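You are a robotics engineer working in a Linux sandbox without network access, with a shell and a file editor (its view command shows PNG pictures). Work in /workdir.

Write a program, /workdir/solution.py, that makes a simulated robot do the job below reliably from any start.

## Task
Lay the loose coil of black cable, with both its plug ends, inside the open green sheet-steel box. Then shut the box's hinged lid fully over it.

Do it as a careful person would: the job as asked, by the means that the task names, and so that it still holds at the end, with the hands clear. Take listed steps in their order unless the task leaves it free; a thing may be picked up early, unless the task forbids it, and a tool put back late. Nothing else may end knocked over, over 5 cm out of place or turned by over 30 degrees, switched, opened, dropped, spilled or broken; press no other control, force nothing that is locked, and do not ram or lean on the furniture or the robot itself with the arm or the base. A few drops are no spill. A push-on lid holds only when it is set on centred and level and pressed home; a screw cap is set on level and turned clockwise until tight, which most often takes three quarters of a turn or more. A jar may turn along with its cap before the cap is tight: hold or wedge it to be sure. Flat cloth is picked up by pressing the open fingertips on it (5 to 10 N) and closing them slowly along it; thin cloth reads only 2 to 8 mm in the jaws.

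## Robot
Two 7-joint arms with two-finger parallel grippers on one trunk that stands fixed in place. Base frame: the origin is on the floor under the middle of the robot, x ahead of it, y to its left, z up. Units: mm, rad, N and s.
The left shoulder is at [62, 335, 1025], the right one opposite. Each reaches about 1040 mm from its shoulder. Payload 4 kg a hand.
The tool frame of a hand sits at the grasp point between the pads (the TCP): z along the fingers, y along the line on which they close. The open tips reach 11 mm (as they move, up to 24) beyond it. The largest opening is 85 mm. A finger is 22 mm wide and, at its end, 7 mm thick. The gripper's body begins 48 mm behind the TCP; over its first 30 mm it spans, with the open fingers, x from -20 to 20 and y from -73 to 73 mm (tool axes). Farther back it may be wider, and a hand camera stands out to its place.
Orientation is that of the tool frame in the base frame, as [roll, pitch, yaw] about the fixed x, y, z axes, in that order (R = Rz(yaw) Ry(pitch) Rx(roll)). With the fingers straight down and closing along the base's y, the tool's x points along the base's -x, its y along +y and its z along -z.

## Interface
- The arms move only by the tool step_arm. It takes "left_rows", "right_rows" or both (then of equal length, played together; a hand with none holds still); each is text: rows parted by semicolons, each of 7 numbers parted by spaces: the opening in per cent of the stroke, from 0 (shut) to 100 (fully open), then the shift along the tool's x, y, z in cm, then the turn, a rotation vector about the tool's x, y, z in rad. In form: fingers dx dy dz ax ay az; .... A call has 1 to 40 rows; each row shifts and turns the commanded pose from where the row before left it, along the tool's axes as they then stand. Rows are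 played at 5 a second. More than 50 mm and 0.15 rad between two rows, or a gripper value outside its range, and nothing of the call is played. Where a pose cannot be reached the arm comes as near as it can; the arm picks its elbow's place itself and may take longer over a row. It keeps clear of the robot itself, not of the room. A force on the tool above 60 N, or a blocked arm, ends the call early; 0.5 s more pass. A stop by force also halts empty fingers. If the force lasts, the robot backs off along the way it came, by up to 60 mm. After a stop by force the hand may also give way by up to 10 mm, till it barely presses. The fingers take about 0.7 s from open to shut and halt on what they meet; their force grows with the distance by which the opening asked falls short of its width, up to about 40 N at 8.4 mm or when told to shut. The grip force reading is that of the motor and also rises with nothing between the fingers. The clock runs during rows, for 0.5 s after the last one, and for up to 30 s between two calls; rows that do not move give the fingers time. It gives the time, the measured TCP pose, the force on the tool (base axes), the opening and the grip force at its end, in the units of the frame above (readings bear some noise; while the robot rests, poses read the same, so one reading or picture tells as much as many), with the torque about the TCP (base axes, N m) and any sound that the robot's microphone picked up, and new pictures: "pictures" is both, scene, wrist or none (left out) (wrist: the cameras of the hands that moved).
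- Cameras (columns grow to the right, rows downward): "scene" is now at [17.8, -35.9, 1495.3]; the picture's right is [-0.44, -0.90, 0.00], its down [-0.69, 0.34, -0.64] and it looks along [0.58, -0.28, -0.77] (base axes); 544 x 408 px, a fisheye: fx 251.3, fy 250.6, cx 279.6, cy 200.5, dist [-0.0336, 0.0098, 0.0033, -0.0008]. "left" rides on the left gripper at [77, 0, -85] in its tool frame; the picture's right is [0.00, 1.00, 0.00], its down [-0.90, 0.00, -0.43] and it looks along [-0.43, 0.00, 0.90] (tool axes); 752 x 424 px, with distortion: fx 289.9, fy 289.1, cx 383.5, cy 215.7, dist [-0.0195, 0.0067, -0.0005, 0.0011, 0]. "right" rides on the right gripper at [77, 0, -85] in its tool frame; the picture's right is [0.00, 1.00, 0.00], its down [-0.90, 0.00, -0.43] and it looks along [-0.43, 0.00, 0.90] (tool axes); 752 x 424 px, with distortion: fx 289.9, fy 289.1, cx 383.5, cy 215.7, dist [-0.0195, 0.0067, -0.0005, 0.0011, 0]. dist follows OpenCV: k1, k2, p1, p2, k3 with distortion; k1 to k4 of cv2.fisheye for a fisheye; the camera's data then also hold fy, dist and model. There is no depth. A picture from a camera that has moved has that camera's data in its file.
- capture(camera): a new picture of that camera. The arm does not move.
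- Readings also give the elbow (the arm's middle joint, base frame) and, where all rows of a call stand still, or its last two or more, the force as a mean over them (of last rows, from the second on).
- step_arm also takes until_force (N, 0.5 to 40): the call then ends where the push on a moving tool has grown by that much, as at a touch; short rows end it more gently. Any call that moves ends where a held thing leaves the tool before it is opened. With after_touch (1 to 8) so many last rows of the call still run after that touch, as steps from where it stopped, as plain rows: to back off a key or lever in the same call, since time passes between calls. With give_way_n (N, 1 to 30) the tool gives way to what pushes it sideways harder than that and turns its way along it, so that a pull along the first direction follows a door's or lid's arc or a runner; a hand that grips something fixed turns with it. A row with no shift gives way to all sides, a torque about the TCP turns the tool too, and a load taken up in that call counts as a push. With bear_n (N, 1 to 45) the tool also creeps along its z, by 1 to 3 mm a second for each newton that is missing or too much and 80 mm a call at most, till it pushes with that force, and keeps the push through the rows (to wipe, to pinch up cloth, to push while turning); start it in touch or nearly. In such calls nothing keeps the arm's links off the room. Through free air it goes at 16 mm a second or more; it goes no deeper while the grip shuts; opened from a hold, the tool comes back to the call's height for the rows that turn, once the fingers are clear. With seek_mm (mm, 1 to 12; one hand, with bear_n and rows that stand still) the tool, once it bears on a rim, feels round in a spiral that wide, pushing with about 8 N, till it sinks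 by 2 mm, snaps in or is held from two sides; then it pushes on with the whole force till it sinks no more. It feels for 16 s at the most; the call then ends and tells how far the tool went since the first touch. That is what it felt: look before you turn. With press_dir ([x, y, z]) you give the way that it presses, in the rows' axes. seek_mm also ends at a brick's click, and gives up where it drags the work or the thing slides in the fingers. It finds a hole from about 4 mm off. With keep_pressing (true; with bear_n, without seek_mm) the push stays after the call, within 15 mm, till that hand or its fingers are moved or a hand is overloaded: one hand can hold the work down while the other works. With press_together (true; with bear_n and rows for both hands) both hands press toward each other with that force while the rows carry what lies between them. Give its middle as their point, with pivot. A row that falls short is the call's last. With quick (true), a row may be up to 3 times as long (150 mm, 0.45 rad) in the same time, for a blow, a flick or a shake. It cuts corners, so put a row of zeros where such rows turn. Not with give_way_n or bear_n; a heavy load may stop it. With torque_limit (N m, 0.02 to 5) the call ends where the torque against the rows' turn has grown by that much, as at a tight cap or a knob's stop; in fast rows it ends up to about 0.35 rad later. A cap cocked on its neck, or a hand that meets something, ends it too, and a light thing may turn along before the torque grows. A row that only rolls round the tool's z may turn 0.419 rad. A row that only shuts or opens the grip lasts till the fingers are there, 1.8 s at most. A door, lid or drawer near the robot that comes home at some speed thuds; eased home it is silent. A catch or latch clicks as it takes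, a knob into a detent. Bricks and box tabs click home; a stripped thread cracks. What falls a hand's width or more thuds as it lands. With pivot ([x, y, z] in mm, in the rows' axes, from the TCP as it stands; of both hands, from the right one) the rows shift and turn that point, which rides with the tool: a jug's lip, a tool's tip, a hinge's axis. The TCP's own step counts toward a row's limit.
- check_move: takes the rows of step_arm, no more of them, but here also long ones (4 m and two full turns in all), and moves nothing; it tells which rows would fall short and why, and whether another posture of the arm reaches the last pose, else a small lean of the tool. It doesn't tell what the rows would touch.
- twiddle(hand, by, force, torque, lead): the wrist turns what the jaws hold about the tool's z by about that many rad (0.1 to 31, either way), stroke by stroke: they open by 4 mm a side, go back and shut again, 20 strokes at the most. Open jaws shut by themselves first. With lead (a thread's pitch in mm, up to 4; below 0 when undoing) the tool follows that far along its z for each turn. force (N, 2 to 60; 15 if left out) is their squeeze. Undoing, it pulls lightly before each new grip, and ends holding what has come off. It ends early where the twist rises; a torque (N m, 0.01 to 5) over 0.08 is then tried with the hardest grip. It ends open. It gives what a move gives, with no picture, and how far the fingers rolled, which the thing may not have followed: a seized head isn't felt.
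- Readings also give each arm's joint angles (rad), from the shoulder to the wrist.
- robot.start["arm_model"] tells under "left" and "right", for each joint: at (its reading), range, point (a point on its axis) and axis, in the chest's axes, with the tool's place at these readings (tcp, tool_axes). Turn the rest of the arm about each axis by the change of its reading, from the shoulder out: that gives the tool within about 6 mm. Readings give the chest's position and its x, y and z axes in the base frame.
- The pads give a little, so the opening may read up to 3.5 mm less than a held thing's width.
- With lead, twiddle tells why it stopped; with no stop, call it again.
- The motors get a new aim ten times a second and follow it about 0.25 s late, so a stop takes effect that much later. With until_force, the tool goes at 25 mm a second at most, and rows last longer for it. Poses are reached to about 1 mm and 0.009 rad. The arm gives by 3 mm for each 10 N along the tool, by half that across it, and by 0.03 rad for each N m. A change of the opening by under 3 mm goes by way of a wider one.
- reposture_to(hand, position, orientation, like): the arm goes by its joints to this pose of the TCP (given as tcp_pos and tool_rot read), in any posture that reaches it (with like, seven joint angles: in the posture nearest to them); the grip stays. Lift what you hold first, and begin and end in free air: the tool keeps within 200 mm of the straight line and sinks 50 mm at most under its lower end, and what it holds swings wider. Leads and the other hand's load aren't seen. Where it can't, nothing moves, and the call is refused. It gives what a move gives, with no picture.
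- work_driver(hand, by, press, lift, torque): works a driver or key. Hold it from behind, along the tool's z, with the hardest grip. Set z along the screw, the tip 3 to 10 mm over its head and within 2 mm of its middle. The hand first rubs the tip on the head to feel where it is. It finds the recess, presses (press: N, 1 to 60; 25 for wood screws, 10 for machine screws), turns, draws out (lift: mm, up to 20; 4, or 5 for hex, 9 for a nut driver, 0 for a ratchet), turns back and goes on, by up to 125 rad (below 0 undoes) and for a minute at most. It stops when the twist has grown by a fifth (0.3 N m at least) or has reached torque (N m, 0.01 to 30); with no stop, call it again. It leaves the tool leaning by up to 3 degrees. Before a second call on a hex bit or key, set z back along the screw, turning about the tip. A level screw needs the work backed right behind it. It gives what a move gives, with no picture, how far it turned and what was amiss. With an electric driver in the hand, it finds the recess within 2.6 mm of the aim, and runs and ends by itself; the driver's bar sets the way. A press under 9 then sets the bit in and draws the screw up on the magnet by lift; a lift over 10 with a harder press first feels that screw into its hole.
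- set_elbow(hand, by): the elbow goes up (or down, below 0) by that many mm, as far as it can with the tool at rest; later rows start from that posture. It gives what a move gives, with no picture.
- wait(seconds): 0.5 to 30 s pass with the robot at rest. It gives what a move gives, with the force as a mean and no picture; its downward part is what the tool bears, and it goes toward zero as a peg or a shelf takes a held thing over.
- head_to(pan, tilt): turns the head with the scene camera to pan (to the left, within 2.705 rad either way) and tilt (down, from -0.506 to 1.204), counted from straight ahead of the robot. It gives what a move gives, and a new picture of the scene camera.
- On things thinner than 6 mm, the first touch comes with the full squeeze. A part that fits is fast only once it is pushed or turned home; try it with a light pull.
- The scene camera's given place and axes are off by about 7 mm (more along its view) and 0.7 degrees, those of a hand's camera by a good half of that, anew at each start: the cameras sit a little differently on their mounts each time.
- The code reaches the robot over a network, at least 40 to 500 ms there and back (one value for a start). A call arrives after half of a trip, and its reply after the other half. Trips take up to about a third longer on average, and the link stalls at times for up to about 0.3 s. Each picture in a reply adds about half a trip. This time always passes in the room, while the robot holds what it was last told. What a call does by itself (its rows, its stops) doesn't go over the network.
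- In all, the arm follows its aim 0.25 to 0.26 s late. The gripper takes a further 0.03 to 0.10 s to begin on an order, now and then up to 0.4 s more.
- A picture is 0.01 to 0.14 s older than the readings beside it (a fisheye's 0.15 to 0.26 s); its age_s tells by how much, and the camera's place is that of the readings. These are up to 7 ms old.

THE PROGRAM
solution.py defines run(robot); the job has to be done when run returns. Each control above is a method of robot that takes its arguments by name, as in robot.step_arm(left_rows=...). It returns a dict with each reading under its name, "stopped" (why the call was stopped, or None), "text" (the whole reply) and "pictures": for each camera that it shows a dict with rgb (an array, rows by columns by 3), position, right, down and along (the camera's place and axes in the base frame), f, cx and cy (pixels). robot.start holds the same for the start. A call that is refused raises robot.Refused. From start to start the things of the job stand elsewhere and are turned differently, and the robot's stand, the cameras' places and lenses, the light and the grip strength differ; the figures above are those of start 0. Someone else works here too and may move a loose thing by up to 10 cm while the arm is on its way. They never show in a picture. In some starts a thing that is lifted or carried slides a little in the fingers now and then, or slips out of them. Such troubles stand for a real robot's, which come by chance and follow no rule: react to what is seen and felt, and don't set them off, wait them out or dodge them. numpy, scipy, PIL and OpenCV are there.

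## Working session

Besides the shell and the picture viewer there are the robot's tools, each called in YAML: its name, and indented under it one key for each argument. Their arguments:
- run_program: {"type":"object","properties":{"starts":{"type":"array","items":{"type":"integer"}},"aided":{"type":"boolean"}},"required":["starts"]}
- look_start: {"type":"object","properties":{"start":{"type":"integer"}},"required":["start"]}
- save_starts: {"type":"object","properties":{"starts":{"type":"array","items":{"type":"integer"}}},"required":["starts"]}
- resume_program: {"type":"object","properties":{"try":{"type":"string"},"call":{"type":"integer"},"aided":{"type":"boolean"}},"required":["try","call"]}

Start 0 reads:
t: 0.0
left_tcp_pos: [354.8, 124.9, 1198.6]
left_tool_rot: [3.142, 0.0, -3.141]
left_wrist_force: [-0.2, 0.5, 0.2]
left_moment: [-0.02, 0.03, -0.02]
left_width: 85.3
left_grasp_force: 0.1
left_joint angles: [0.452, 0.131, -0.183, 1.23, 0.024, 1.782, 2.512]
left_elbow: [111.6, 310.7, 1441.2]
right_tcp_pos: [391.6, -241.1, 1126.9]
right_tool_rot: [-3.141, 0.0, 3.142]
right_wrist_force: [-0.6, -0.2, 0.2]
right_moment: [0.02, 0.0, 0.01]
right_width: 85.1
right_grasp_force: 0.1
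right_joint angles: [-0.798, 0.293, -1.396, 1.501, 0.29, 1.588, 2.555]
right_elbow: [133.1, -419.1, 1428.0]
chest position: [0.1, -0.0, 1024.8]
chest axes: [[1.0, 0.0, 0.0], [0.0, 1.0, 0.0], [0.0, 0.0, 1.0]]
head pan, tilt: [-0.454, 0.876]
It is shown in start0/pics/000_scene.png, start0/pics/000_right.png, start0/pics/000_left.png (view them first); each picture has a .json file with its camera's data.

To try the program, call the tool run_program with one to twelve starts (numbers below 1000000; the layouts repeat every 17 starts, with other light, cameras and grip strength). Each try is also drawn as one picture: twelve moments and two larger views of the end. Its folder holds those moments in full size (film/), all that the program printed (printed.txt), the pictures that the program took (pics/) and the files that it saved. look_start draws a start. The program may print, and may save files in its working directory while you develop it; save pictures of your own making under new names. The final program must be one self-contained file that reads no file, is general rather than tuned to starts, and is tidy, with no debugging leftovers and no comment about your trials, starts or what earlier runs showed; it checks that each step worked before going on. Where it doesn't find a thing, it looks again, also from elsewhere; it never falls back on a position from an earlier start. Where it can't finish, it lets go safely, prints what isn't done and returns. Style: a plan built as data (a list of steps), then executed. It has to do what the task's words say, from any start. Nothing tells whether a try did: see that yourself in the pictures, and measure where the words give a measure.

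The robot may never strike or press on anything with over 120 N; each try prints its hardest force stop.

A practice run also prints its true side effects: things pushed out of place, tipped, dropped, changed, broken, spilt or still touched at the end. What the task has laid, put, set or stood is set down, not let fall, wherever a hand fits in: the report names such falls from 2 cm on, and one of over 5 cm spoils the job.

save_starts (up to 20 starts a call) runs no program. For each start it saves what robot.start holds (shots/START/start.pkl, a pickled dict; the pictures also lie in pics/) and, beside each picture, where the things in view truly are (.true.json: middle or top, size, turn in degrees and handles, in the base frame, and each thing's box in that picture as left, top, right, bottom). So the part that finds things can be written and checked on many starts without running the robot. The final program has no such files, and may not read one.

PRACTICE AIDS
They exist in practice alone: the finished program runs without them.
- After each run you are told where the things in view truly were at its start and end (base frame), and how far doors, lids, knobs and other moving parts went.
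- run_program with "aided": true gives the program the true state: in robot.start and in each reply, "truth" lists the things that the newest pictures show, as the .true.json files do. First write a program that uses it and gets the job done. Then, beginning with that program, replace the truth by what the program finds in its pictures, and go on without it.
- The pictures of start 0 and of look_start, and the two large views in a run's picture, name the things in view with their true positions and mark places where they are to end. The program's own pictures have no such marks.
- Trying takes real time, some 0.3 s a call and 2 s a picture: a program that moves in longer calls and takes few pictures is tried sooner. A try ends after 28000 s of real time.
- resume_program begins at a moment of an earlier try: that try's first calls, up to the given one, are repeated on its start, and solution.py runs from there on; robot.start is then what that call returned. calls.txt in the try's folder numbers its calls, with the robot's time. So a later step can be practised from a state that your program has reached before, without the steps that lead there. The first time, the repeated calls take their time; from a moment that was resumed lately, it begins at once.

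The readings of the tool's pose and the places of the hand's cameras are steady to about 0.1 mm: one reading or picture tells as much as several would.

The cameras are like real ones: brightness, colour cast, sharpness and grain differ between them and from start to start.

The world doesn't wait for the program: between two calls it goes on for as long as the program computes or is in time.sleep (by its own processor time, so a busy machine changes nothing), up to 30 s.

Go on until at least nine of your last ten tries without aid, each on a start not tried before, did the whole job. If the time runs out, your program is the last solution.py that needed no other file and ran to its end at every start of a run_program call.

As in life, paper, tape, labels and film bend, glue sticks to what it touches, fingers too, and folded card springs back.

```bash
cd /workdir; ls -laR . | head -50; cat start0/pics/*.json; nproc; free -g; python3 -V; pip list 2>/dev/null
```

```text
.:
total 16
drwxr-xr-x  4 agent agent 4096 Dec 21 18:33 .
drwxr-xr-x 22 root  root  4096 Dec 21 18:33 ..
drwxr-xr-x  2 agent agent 4096 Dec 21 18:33 pics
drwxr-xr-x  3 agent agent 4096 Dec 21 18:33 start0

./pics:
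total 8
drwxr-xr-x 2 agent agent 4096 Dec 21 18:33 .
drwxr-xr-x 4 agent agent 4096 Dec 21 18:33 ..

./start0:
total 12
drwxr-xr-x 3 agent agent 4096 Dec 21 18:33 .
drwxr-xr-x 4 agent agent 4096 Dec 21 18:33 ..
drwxr-xr-x 2 agent agent 4096 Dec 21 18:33 pics

./start0/pics:
total 1108
drwxr-xr-x 2 agent agent   4096 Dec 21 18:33 .
drwxr-xr-x 3 agent agent   4096 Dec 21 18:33 ..
-rw-r--r-- 1 agent agent    273 Jan  1  1970 000_left.json
-rw-r--r-- 1 agent agent 404921 Jan  1  1970 000_left.png
-rw-r--r-- 1 agent agent    273 Jan  1  1970 000_right.json
-rw-r--r-- 1 agent agent 407890 Jan  1  1970 000_right.png
-rw-r--r-- 1 agent agent    273 Jan  1  1970 000_scene.json
-rw-r--r-- 1 agent agent 298219 Jan  1  1970 000_scene.png
{"position": [277.7, 124.5, 1282.6], "right": [-0.0015, 1.0, -0.0004], "down": [0.9022, 0.0015, 0.4313], "along": [0.4313, 0.0003, -0.9022], "f": 289.9, "cx": 383.5, "cy": 215.7, "fy": 289.1, "dist": [-0.0195, 0.0067, -0.0005, 0.0011, 0], "model": "radial", "age_s": 0.026}{"position": [314.6, -242.1, 1211.9], "right": [-0.0015, 1.0, -0.0002], "down": [0.9021, 0.0014, 0.4316], "along": [0.4316, 0.0004, -0.9021], "f": 289.9, "cx": 383.5, "cy": 215.7, "fy": 289.1, "dist": [-0.0195, 0.0067, -0.0005, 0.0011, 0], "model": "radial", "age_s": 0.05}{"position": [17.8, -35.9, 1495.3], "right": [-0.4377, -0.8991, 0.0], "down": [-0.6908, 0.3362, -0.6401], "along": [0.5756, -0.2801, -0.7683], "f": 251.3, "cx": 279.6, "cy": 200.5, "fy": 250.6, "dist": [-0.0336, 0.0098, 0.0033, -0.0008], "model": "fisheye", "age_s": 0.162}2
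               total        used        free      shared  buff/cache   available
Mem:               3           0           3           0           0           3
Swap:              0           0           0
Python 3.13.15
```

View /workdir/start0/pics/000_scene.png

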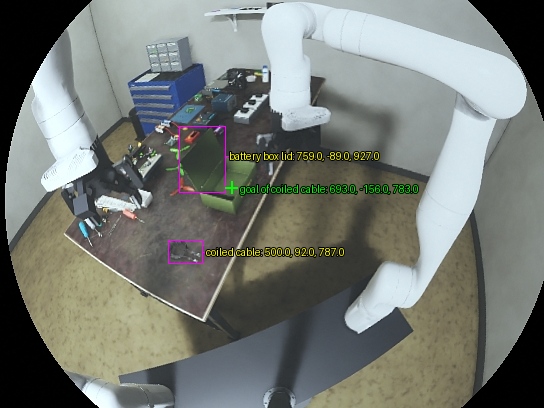

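View /workdir/start0/pics/000_right.png

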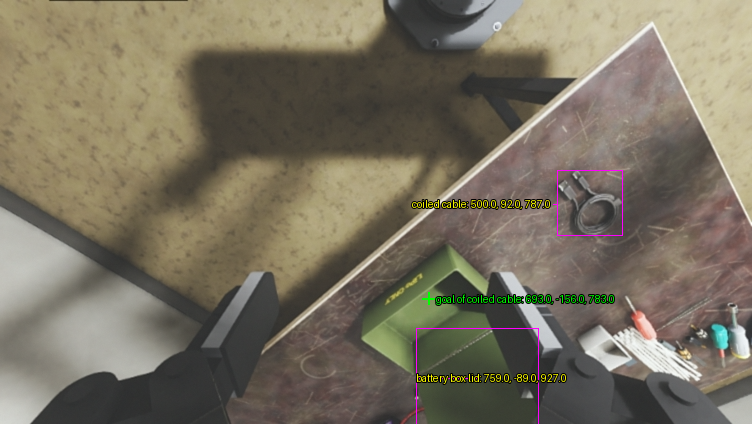

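View /workdir/start0/pics/000_left.png

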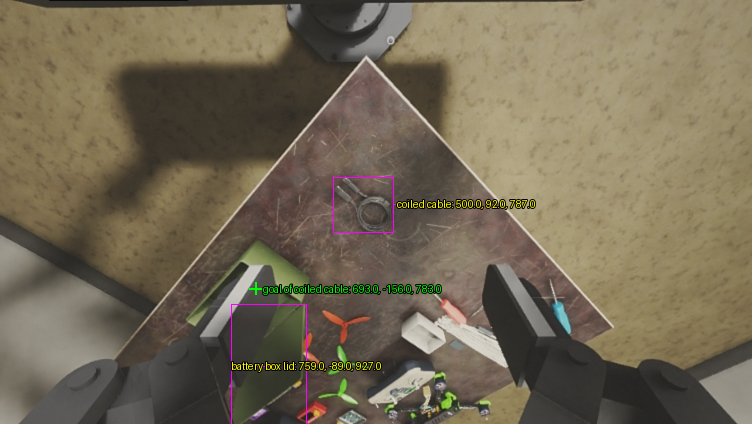

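save_starts:
  starts: [0,1,2,3,4,5,6,7,8,9,10,11,12,13,14,15,16]

```text
shots/0: start.pkl, pics/000_scene.true.json, pics/000_right.true.json, pics/000_left.true.json
shots/1: start.pkl, pics/000_scene.true.json, pics/000_right.true.json, pics/000_left.true.json
shots/2: start.pkl, pics/000_scene.true.json, pics/000_right.true.json, pics/000_left.true.json
shots/3: start.pkl, pics/000_scene.true.json, pics/000_right.true.json, pics/000_left.true.json
shots/4: start.pkl, pics/000_scene.true.json, pics/000_right.true.json, pics/000_left.true.json
shots/5: start.pkl, pics/000_scene.true.json, pics/000_right.true.json, pics/000_left.true.json
shots/6: start.pkl, pics/000_scene.true.json, pics/000_right.true.json, pics/000_left.true.json
shots/7: start.pkl, pics/000_scene.true.json, pics/000_right.true.json, pics/000_left.true.json
shots/8: start.pkl, pics/000_scene.true.json, pics/000_right.true.json, pics/000_left.true.json
shots/9: start.pkl, pics/000_scene.true.json, pics/000_right.true.json, pics/000_left.true.json
shots/10: start.pkl, pics/000_scene.true.json, pics/000_right.true.json, pics/000_left.true.json
shots/11: start.pkl, pics/000_scene.true.json, pics/000_right.true.json, pics/000_left.true.json
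shots/12: start.pkl, pics/000_scene.true.json, pics/000_right.true.json, pics/000_left.true.json
shots/13: start.pkl, pics/000_scene.true.json, pics/000_right.true.json, pics/000_left.true.json
shots/14: start.pkl, pics/000_scene.true.json, pics/000_right.true.json, pics/000_left.true.json
shots/15: start.pkl, pics/000_scene.true.json, pics/000_right.true.json, pics/000_left.true.json
shots/16: start.pkl, pics/000_scene.true.json, pics/000_right.true.json, pics/000_left.true.json
```

```bash
cd /workdir; ls shots/0 shots/0/pics; cat shots/0/pics/*.true.json; python3 -c "
import pickle, numpy as np, cv2, scipy
print(np.__version__, cv2.__version__, scipy.__version__)
s=pickle.load(open('shots/0/start.pkl','rb'))
for k,v in s.items():
    if k=='pictures':
        for c,p in v.items():
            print(c,{a:(b if a!='rgb' else b.shape) for a,b in p.items()})
    else: print(k,':',v)
"
```

```text
shots/0:
pics
start.pkl

shots/0/pics:
000_left.json
000_left.png
000_left.true.json
000_right.json
000_right.png
000_right.true.json
000_scene.json
000_scene.png
000_scene.true.json
{"time_s": 0.0, "things": [{"name": "coiled cable", "centre": [500.0, 92.0, 787.0], "size": [112.0, 69.0, 14.0], "yaw": -135.0, "tilt": 0, "foot_top_z": [780.0, 794.0], "box": [333, 177, 393, 232]}, {"name": "steel battery box", "top": [693.0, -156.0, 783.0], "size": [196.0, 126.0], "yaw": -45.0}, {"name": "battery box lid", "centre": [759.0, -89.0, 927.0], "handles": [[785.0, -63.0, 961.0]], "moves": "turns", "axis": [-0.71, 0.71, 0.0], "pivot": [744.0, -105.0, 856.0], "now": 105.0, "shut_open": [0.0, 105.0], "box": [231, 304, 306, 429]}]}{"time_s": 0.0, "things": [{"name": "coiled cable", "centre": [500.0, 92.0, 787.0], "size": [112.0, 69.0, 14.0], "yaw": -135.0, "tilt": 0, "foot_top_z": [780.0,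 794.0], "box": [557, 170, 622, 235]}, {"name": "steel battery box", "top": [693.0, -156.0, 783.0], "size": [196.0, 126.0], "yaw": -45.0}, {"name": "battery box lid", "centre": [759.0, -89.0, 927.0], "handles": [[785.0, -63.0, 961.0]], "moves": "turns", "axis": [-0.71, 0.71, 0.0], "pivot": [744.0, -105.0, 856.0], "now": 105.0, "shut_open": [0.0, 105.0], "box": [416, 328, 538, 432]}]}{"time_s": 0.0, "things": [{"name": "coiled cable", "centre": [500.0, 92.0, 787.0], "size": [112.0, 69.0, 14.0], "yaw": -135.0, "tilt": 0, "foot_top_z": [780.0, 794.0], "box": [168, 240, 202, 263]}, {"name": "steel battery box", "top": [693.0, -156.0, 783.0], "size": [196.0, 126.0], "yaw": -45.0}, {"name": "battery box lid", "centre": [759.0, -89.0, 927.0], "handles": [[785.0, -63.0, 961.0]], "moves": "turns", "axis": [-0.71, 0.71, 0.0], "pivot": [744.0, -105.0, 856.0], "now": 105.0, "shut_open": [0.0, 105.0], "box": [179, 126, 225, 192]}]}2.3.5 4.12.0 1.16.1
stopped : None
text : t: 0.0
left_tcp_pos: [354.8, 124.9, 1198.6]
left_tool_rot: [3.142, 0.0, -3.141]
left_wrist_force: [-0.2, 0.5, 0.2]
left_moment: [-0.02, 0.03, -0.02]
left_width: 85.3
left_grasp_force: 0.1
left_joint angles: [0.452, 0.131, -0.183, 1.23, 0.024, 1.782, 2.512]
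left_elbow: [111.6, 310.7, 1441.2]
right_tcp_pos: [391.6, -241.1, 1126.9]
right_tool_rot: [-3.141, 0.0, 3.142]
right_wrist_force: [-0.6, -0.2, 0.2]
right_moment: [0.02, 0.0, 0.01]
right_width: 85.1
right_grasp_force: 0.1
right_joint angles: [-0.798, 0.293, -1.396, 1.501, 0.29, 1.588, 2.555]
right_elbow: [133.1, -419.1, 1428.0]
chest position: [0.1, -0.0, 1024.8]
chest axes: [[1.0, 0.0, 0.0], [0.0, 1.0, 0.0], [0.0, 0.0, 1.0]]
head pan, tilt: [-0.454, 0.876]
t : 0.0
left_tcp_pos : [354.8, 124.9, 1198.6]
left_tool_rot : [3.142, 0.0, -3.141]
left_wrist_force : [-0.2, 0.5, 0.2]
left_moment : [-0.02, 0.03, -0.02]
left_width : 85.3
left_grasp_force : 0.1
left_joint angles : [0.452, 0.131, -0.183, 1.23, 0.024, 1.782, 2.512]
left_elbow : [111.6, 310.7, 1441.2]
right_tcp_pos : [391.6, -241.1, 1126.9]
right_tool_rot : [-3.141, 0.0, 3.142]
right_wrist_force : [-0.6, -0.2, 0.2]
right_moment : [0.02, 0.0, 0.01]
right_width : 85.1
right_grasp_force : 0.1
right_joint angles : [-0.798, 0.293, -1.396, 1.501, 0.29, 1.588, 2.555]
right_elbow : [133.1, -419.1, 1428.0]
chest position : [0.1, -0.0, 1024.8]
chest axes : [[1.0, 0.0, 0.0], [0.0, 1.0, 0.0], [0.0, 0.0, 1.0]]
head pan, tilt : [-0.454, 0.876]
scene {'position': array([  17.8,  -35.9, 1495.3]), 'right': array([-0.4377, -0.8991,  0.    ]), 'down': array([-0.6908,  0.3362, -0.6401]), 'along': array([ 0.5756, -0.2801, -0.7683]), 'f': 251.3, 'cx': 279.6, 'cy': 200.5, 'fy': 250.6, 'dist': array([-0.0336,  0.0098,  0.0033, -0.0008]), 'model': 'fisheye', 'age_s': 0.162, 'rgb': (408, 544, 3)}
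right {'position': array([ 314.6, -242.1, 1211.9]), 'right': array([-1.5e-03,  1.0e+00, -2.0e-04]), 'down': array([0.9021, 0.0014, 0.4316]), 'along': array([ 4.316e-01,  4.000e-04, -9.021e-01]), 'f': 289.9, 'cx': 383.5, 'cy': 215.7, 'fy': 289.1, 'dist': array([-0.0195,  0.0067, -0.0005,  0.0011,  0.    ]), 'model': 'radial', 'age_s': 0.05, 'rgb': (424, 752, 3)}
left {'position': array([ 277.7,  124.5, 1282.6]), 'right': array([-1.5e-03,  1.0e+00, -4.0e-04]), 'down': array([0.9022, 0.0015, 0.4313]), 'along': array([ 4.313e-01,  3.000e-04, -9.022e-01]), 'f': 289.9, 'cx': 383.5, 'cy': 215.7, 'fy': 289.1, 'dist': array([-0.0195,  0.0067, -0.0005,  0.0011,  0.    ]), 'model': 'radial', 'age_s': 0.026, 'rgb': (424, 752, 3)}
arm_model : {'left': {'at': [0.45274, 0.1302, -0.18413, 1.23133, 0.02443, 1.78216, 2.51135], 'range': [[-3.05433, 3.05433], [-2.19911, 2.19911], [-3.05433, 3.05433], [0.03491, 2.53073], [-3.05433, 3.05433], [-2.04204, 2.04204], [-3.05433, 3.05433]], 'point': [[60.0, 330.0, -128.4], [62.4, 334.8, 0.0], [89.7, 328.6, 208.6], [110.5, 311.5, 417.3], [271.4, 186.3, 461.2], [354.9, 125.1, 483.4], [354.8, 125.0, 316.0]], 'axis': [[0.0, 0.0, -1.0], [0.4374, 0.8992, 0.0], [0.1168, -0.0568, 0.9915], [0.5933, 0.8047, -0.0238], [0.7899, -0.5762, 0.2098], [0.5893, 0.8079, 0.0], [0.0, 0.0, -1.0]], 'slides': [False, False, False, False, False, False, False], 'tcp': [354.8, 125.0, 173.9], 'tool_axes': [[-1.0, 0.0, 0.0], [0.0, 1.0, 0.0], [0.0, 0.0, -1.0]]}, 'right': {'at': [-0.79744, 0.29409, -1.39679, 1.50098, 0.28955, 1.58773, 2.55499], 'range': [[-3.05433, 3.05433], [-2.19911, 2.19911], [-3.05433, 3.05433], [0.03491, 2.53073], [-3.05433, 3.05433], [-2.04204, 2.04204], [-3.05433, 3.05433]], 'point': [[60.0, -330.0, -128.4], [56.2, -333.8, 0.0], [94.2, -381.8, 201.3], [133.4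, -420.4, 404.5], [303.5, -300.0, 409.8], [391.6, -241.2, 411.6], [391.5, -241.1, 244.2]], 'axis': [[0.0, 0.0, 1.0], [0.7156, 0.6985, 0.0], [-0.2025, 0.2074, -0.9571], [-0.5345, 0.7955, 0.2855], [-0.8327, -0.5535, -0.0168], [-0.5535, 0.8328, -0.0001], [0.0, 0.0001, 1.0]], 'slides': [False, False, False, False, False, False, False], 'tcp': [391.5, -241.1, 102.1], 'tool_axes': [[-1.0, 0.0, 0.0], [0.0, 1.0, -0.0001], [0.0, -0.0001, -1.0]]}}
```

```bash
cd /workdir; cat > truth.py <<'E'
import json,pickle,sys,glob
for s in sorted(int(p.split('/')[1]) for p in glob.glob('shots/*')):
    T={}
    for c in ['scene','left','right']:
        for t in json.load(open(f'shots/{s}/pics/000_{c}.true.json'))['things']:
            T.setdefault(t['name'],t)
    st=pickle.load(open(f'shots/{s}/start.pkl','rb'))
    print(s, 'L',st['left_tcp_pos'],st['left_tool_rot'],'R',st['right_tcp_pos'],st['right_tool_rot'],st['head pan, tilt'],st['chest position'])
    for n,t in T.items():
        t=dict(t); t.pop('box',0); print('    ',t)
E
python3 truth.py
python3 -c "
import cv2,numpy as np
for c,n in [('scene',3),('left',2),('right',2)]:
    ims=[cv2.imread(f'shots/{s}/pics/000_{c}.png') for s in range(17)]
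    for i,im in enumerate(ims): cv2.putText(im,str(i),(10,30),0,1,(0,255,255),2)
    ims.append(ims[0]*0)
    k=0
    per=n*3
    for a in range(0,18,per):
        g=ims[a:a+per]
        cv2.imwrite(f'/tmp/m_{c}{k}.png',np.vstack([np.hstack(g[i:i+n]) for i in range(0,per,n)])); k+=1
"
```

```text
0 L [354.8, 124.9, 1198.6] [3.142, 0.0, -3.141] R [391.6, -241.1, 1126.9] [-3.141, 0.0, 3.142] [-0.454, 0.876] [0.1, -0.0, 1024.8]
     {'name': 'coiled cable', 'centre': [500.0, 92.0, 787.0], 'size': [112.0, 69.0, 14.0], 'yaw': -135.0, 'tilt': 0, 'foot_top_z': [780.0, 794.0]}
     {'name': 'steel battery box', 'top': [693.0, -156.0, 783.0], 'size': [196.0, 126.0], 'yaw': -45.0}
     {'name': 'battery box lid', 'centre': [759.0, -89.0, 927.0], 'handles': [[785.0, -63.0, 961.0]], 'moves': 'turns', 'axis': [-0.71, 0.71, 0.0], 'pivot': [744.0, -105.0, 856.0], 'now': 105.0, 'shut_open': [0.0, 105.0]}
1 L [345.6, 148.9, 1204.8] [-3.141, 0.0, 3.141] R [405.3, -217.3, 1157.2] [3.14, 0.002, -3.141] [-0.082, 0.675] [-0.1, 0.1, 1024.7]
     {'name': 'coiled cable', 'centre': [514.0, 169.0, 787.0], 'size': [112.0, 69.0, 14.0], 'yaw': -92.0, 'tilt': 0, 'foot_top_z': [780.0, 794.0]}
     {'name': 'steel battery box', 'top': [658.0, -120.0, 783.0], 'size': [196.0, 126.0], 'yaw': -45.0}
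     {'name': 'battery box lid', 'centre': [724.0, -54.0, 927.0], 'handles': [[750.0, -28.0, 961.0]], 'moves': 'turns', 'axis': [-0.71, 0.71, 0.0], 'pivot': [708.0, -70.0, 856.0], 'now': 105.0, 'shut_open': [0.0, 105.0]}
2 L [343.4, 153.5, 1184.8] [-3.142, 0.0, 3.141] R [390.0, -244.2, 1175.3] [3.14, 0.002, 3.14] [-0.01, 0.508] [0.0, -0.1, 1024.6]
     {'name': 'coiled cable', 'centre': [456.0, 166.0, 787.0], 'size': [112.0, 69.0, 14.0], 'yaw': 30.0, 'tilt': 0, 'foot_top_z': [780.0, 794.0]}
     {'name': 'steel battery box', 'top': [658.0, -120.0, 783.0], 'size': [196.0, 126.0], 'yaw': -45.0}
     {'name': 'battery box lid', 'centre': [724.0, -54.0, 927.0], 'handles': [[750.0, -28.0, 961.0]], 'moves': 'turns', 'axis': [-0.71, 0.71, 0.0], 'pivot': [708.0, -70.0, 856.0], 'now': 105.0, 'shut_open': [0.0, 105.0]}
3 L [357.3, 118.0, 1145.0] [3.142, 0.0, 3.141] R [394.0, -237.5, 1184.2] [-3.141, 0.002, 3.14] [0.449, 0.955] [0.1, 0.1, 1024.7]
     {'name': 'coiled cable', 'centre': [379.0, 93.0, 787.0], 'size': [112.0, 69.0, 14.0], 'yaw': 143.0, 'tilt': 0, 'foot_top_z': [780.0, 794.0]}
     {'name': 'steel battery box', 'top': [693.0, -85.0, 783.0], 'size': [196.0, 126.0], 'yaw': -45.0}
     {'name': 'battery box lid', 'centre': [759.0, -19.0, 927.0], 'handles': [[785.0, 8.0, 961.0]], 'moves': 'turns', 'axis': [-0.71, 0.71, 0.0], 'pivot': [744.0, -34.0, 856.0], 'now': 105.0, 'shut_open': [0.0, 105.0]}
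4 L [433.7, 153.0, 1113.0] [3.142, 0.0, -3.142] R [387.7, -247.0, 1185.4] [3.141, 0.0, -3.142] [-0.435, 0.613] [0.0, 0.0, 1024.6]
     {'name': 'coiled cable', 'centre': [400.0, 50.0, 787.0], 'size': [112.0, 69.0, 14.0], 'yaw': -15.0, 'tilt': 0, 'foot_top_z': [780.0, 794.0]}
     {'name': 'steel battery box', 'top': [622.0, -85.0, 783.0], 'size': [196.0, 126.0], 'yaw': -45.0}
     {'name': 'battery box lid', 'centre': [688.0, -19.0, 927.0], 'handles': [[715.0, 8.0, 961.0]], 'moves': 'turns', 'axis': [-0.71, 0.71, 0.0], 'pivot': [673.0, -34.0, 856.0], 'now': 105.0, 'shut_open': [0.0, 105.0]}
     {'name': 'orange left-turning propeller', 'centre': [725.0, 89.0, 783.0], 'size': [101.0, 111.0, 7.0], 'yaw': -126.0, 'tilt': 0, 'foot_top_z': [780.0, 787.0]}
5 L [441.9, 127.4, 1120.4] [3.141, 0.0, 3.142] R [398.1, -229.8, 1158.2] [-3.142, 0.0, 3.142] [-0.503, 0.777] [0.0, -0.1, 1024.9]
     {'name': 'coiled cable', 'centre': [536.0, 142.0, 787.0], 'size': [112.0, 69.0, 14.0], 'yaw': 153.0, 'tilt': 0, 'foot_top_z': [780.0, 794.0]}
     {'name': 'steel battery box', 'top': [658.0, -120.0, 783.0], 'size': [196.0, 126.0], 'yaw': -45.0}
     {'name': 'battery box lid', 'centre': [724.0, -54.0, 927.0], 'handles': [[750.0, -28.0, 961.0]], 'moves': 'turns', 'axis': [-0.71, 0.71, 0.0], 'pivot': [708.0, -70.0, 856.0], 'now': 105.0, 'shut_open': [0.0, 105.0]}
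6 L [439.3, 135.9, 1139.9] [3.141, 0.0, 3.141] R [397.9, -230.5, 1149.4] [-3.142, 0.0, -3.142] [0.26, 1.18] [-0.0, 0.1, 1024.9]
     {'name': 'coiled cable', 'centre': [395.0, 48.0, 787.0], 'size': [112.0, 69.0, 14.0], 'yaw': 59.0, 'tilt': 0, 'foot_top_z': [780.0, 794.0]}
     {'name': 'steel battery box', 'top': [693.0, -156.0, 783.0], 'size': [196.0, 126.0], 'yaw': -45.0}
     {'name': 'battery box lid', 'centre': [759.0, -89.0, 927.0], 'handles': [[785.0, -63.0, 961.0]], 'moves': 'turns', 'axis': [-0.71, 0.71, 0.0], 'pivot': [744.0, -105.0, 856.0], 'now': 105.0, 'shut_open': [0.0, 105.0]}
7 L [426.2, 172.1, 1149.4] [3.141, 0.0, 3.142] R [339.2, -162.4, 1191.8] [3.141, 0.0, 3.141] [-0.108, 0.984] [-0.2, -0.0, 1024.6]
     {'name': 'coiled cable', 'centre': [418.0, 277.0, 787.0], 'size': [112.0, 69.0, 14.0], 'yaw': 138.0, 'tilt': 0, 'foot_top_z': [780.0, 794.0]}
     {'name': 'steel battery box', 'top': [622.0, -85.0, 783.0], 'size': [196.0, 126.0], 'yaw': -45.0}
     {'name': 'battery box lid', 'centre': [688.0, -19.0, 927.0], 'handles': [[715.0, 8.0, 961.0]], 'moves': 'turns', 'axis': [-0.71, 0.71, 0.0], 'pivot': [673.0, -34.0, 856.0], 'now': 105.0, 'shut_open': [0.0, 105.0]}
8 L [371.9, 55.8, 1134.7] [3.141, 0.0, 3.141] R [389.5, -244.9, 1189.9] [3.141, 0.002, 3.142] [0.382, 0.686] [0.0, -0.1, 1024.8]
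     {'name': 'coiled cable', 'centre': [434.0, -5.0, 787.0], 'size': [112.0, 69.0, 14.0], 'yaw': 137.0, 'tilt': 0, 'foot_top_z': [780.0, 794.0]}
     {'name': 'steel battery box', 'top': [622.0, -156.0, 783.0], 'size': [196.0, 126.0], 'yaw': -45.0}
     {'name': 'battery box lid', 'centre': [688.0, -89.0, 927.0], 'handles': [[715.0, -63.0, 961.0]], 'moves': 'turns', 'axis': [-0.71, 0.71, 0.0], 'pivot': [673.0, -105.0, 856.0], 'now': 105.0, 'shut_open': [0.0, 105.0]}
9 L [419.4, 188.5, 1102.0] [-3.141, 0.0, -3.142] R [331.5, -177.7, 1183.4] [-3.141, 0.0, -3.142] [0.101, 1.066] [0.1, -0.1, 1024.8]
     {'name': 'coiled cable', 'centre': [540.0, 183.0, 787.0], 'size': [112.0, 69.0, 14.0], 'yaw': 145.0, 'tilt': 0, 'foot_top_z': [780.0, 794.0]}
     {'name': 'steel battery box', 'top': [693.0, -85.0, 783.0], 'size': [196.0, 126.0], 'yaw': -45.0}
     {'name': 'battery box lid', 'centre': [759.0, -19.0, 927.0], 'handles': [[785.0, 8.0, 961.0]], 'moves': 'turns', 'axis': [-0.71, 0.71, 0.0], 'pivot': [744.0, -34.0, 856.0], 'now': 105.0, 'shut_open': [0.0, 105.0]}
10 L [362.3, 101.2, 1143.7] [-3.142, 0.0, 3.141] R [397.8, -230.3, 1104.3] [3.141, 0.0, -3.141] [-0.028, 0.737] [0.1, -0.0, 1024.8]
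     {'name': 'coiled cable', 'centre': [578.0, 75.0, 787.0], 'size': [112.0, 69.0, 14.0], 'yaw': 128.0, 'tilt': 0, 'foot_top_z': [780.0, 794.0]}
     {'name': 'steel battery box', 'top': [693.0, -156.0, 783.0], 'size': [196.0, 126.0], 'yaw': -45.0}
     {'name': 'battery box lid', 'centre': [759.0, -89.0, 927.0], 'handles': [[785.0, -63.0, 961.0]], 'moves': 'turns', 'axis': [-0.71, 0.71, 0.0], 'pivot': [744.0, -105.0, 856.0], 'now': 105.0, 'shut_open': [0.0, 105.0]}
11 L [367.1, 82.6, 1183.2] [-3.141, 0.0, 3.141] R [417.7, -192.3, 1135.7] [3.141, 0.0, 3.141] [0.208, 0.447] [0.0, 0.0, 1024.7]
     {'name': 'coiled cable', 'centre': [620.0, 109.0, 787.0], 'size': [112.0, 69.0, 14.0], 'yaw': 18.0, 'tilt': 0, 'foot_top_z': [780.0, 794.0]}
     {'name': 'steel battery box', 'top': [693.0, -156.0, 783.0], 'size': [196.0, 126.0], 'yaw': -45.0}
     {'name': 'battery box lid', 'centre': [759.0, -89.0, 927.0], 'handles': [[785.0, -63.0, 961.0]], 'moves': 'turns', 'axis': [-0.71, 0.71, 0.0], 'pivot': [744.0, -105.0, 856.0], 'now': 105.0, 'shut_open': [0.0, 105.0]}
12 L [421.8, 183.1, 1143.8] [-3.141, 0.0, -3.141] R [353.0, -130.4, 1186.6] [-3.141, 0.0, 3.141] [-0.283, 0.791] [-0.0, -0.1, 1024.7]
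     {'name': 'coiled cable', 'centre': [580.0, 90.0, 787.0], 'size': [112.0, 69.0, 14.0], 'yaw': 16.0, 'tilt': 0, 'foot_top_z': [780.0, 794.0]}
     {'name': 'steel battery box', 'top': [693.0, -85.0, 783.0], 'size': [196.0, 126.0], 'yaw': -45.0}
     {'name': 'battery box lid', 'centre': [759.0, -19.0, 927.0], 'handles': [[785.0, 8.0, 961.0]], 'moves': 'turns', 'axis': [-0.71, 0.71, 0.0], 'pivot': [744.0, -34.0, 856.0], 'now': 105.0, 'shut_open': [0.0, 105.0]}
13 L [425.9, 173.0, 1119.7] [3.141, 0.0, -3.141] R [417.8, -192.1, 1105.0] [3.141, 0.0, -3.141] [0.239, 1.051] [-0.1, -0.0, 1024.8]
     {'name': 'coiled cable', 'centre': [435.0, 46.0, 787.0], 'size': [112.0, 69.0, 14.0], 'yaw': -45.0, 'tilt': 0, 'foot_top_z': [780.0, 794.0]}
     {'name': 'steel battery box', 'top': [693.0, -85.0, 783.0], 'size': [196.0, 126.0], 'yaw': -45.0}
     {'name': 'battery box lid', 'centre': [759.0, -19.0, 927.0], 'handles': [[785.0, 8.0, 961.0]], 'moves': 'turns', 'axis': [-0.71, 0.71, 0.0], 'pivot': [744.0, -34.0, 856.0], 'now': 105.0, 'shut_open': [0.0, 105.0]}
14 L [424.7, 175.5, 1097.9] [3.141, 0.0, 3.142] R [329.6, -181.2, 1191.6] [3.141, 0.0, 3.141] [-0.178, 0.986] [-0.1, 0.1, 1024.7]
     {'name': 'coiled cable', 'centre': [519.0, 119.0, 787.0], 'size': [112.0, 69.0, 14.0], 'yaw': -151.0, 'tilt': 0, 'foot_top_z': [780.0, 794.0]}
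     {'name': 'steel battery box', 'top': [728.0, -120.0, 783.0], 'size': [196.0, 126.0], 'yaw': -45.0}
     {'name': 'battery box lid', 'centre': [794.0, -54.0, 927.0], 'handles': [[821.0, -28.0, 961.0]], 'moves': 'turns', 'axis': [-0.71, 0.71, 0.0], 'pivot': [779.0, -70.0, 856.0], 'now': 105.0, 'shut_open': [0.0, 105.0]}
15 L [412.4, 203.4, 1104.1] [3.142, 0.0, -3.141] R [329.4, -181.9, 1206.1] [3.141, 0.0, -3.141] [0.014, 0.792] [-0.0, 0.0, 1024.9]
     {'name': 'coiled cable', 'centre': [369.0, 168.0, 787.0], 'size': [112.0, 69.0, 14.0], 'yaw': 7.0, 'tilt': 0, 'foot_top_z': [780.0, 794.0]}
     {'name': 'steel battery box', 'top': [693.0, -85.0, 783.0], 'size': [196.0, 126.0], 'yaw': -45.0}
     {'name': 'battery box lid', 'centre': [759.0, -19.0, 927.0], 'handles': [[785.0, 8.0, 961.0]], 'moves': 'turns', 'axis': [-0.71, 0.71, 0.0], 'pivot': [744.0, -34.0, 856.0], 'now': 105.0, 'shut_open': [0.0, 105.0]}
16 L [361.3, 104.6, 1163.8] [3.141, 0.0, 3.141] R [398.8, -228.7, 1173.0] [3.142, 0.0, 3.141] [0.145, 1.084] [-0.1, 0.1, 1024.8]
     {'name': 'coiled cable', 'centre': [448.0, -3.0, 787.0], 'size': [112.0, 69.0, 14.0], 'yaw': -54.0, 'tilt': 0, 'foot_top_z': [780.0, 794.0]}
     {'name': 'steel battery box', 'top': [658.0, -120.0, 783.0], 'size': [196.0, 126.0], 'yaw': -45.0}
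     {'name': 'battery box lid', 'centre': [724.0, -54.0, 927.0], 'handles': [[750.0, -28.0, 961.0]], 'moves': 'turns', 'axis': [-0.71, 0.71, 0.0], 'pivot': [708.0, -70.0, 856.0], 'now': 105.0, 'shut_open': [0.0, 105.0]}
```

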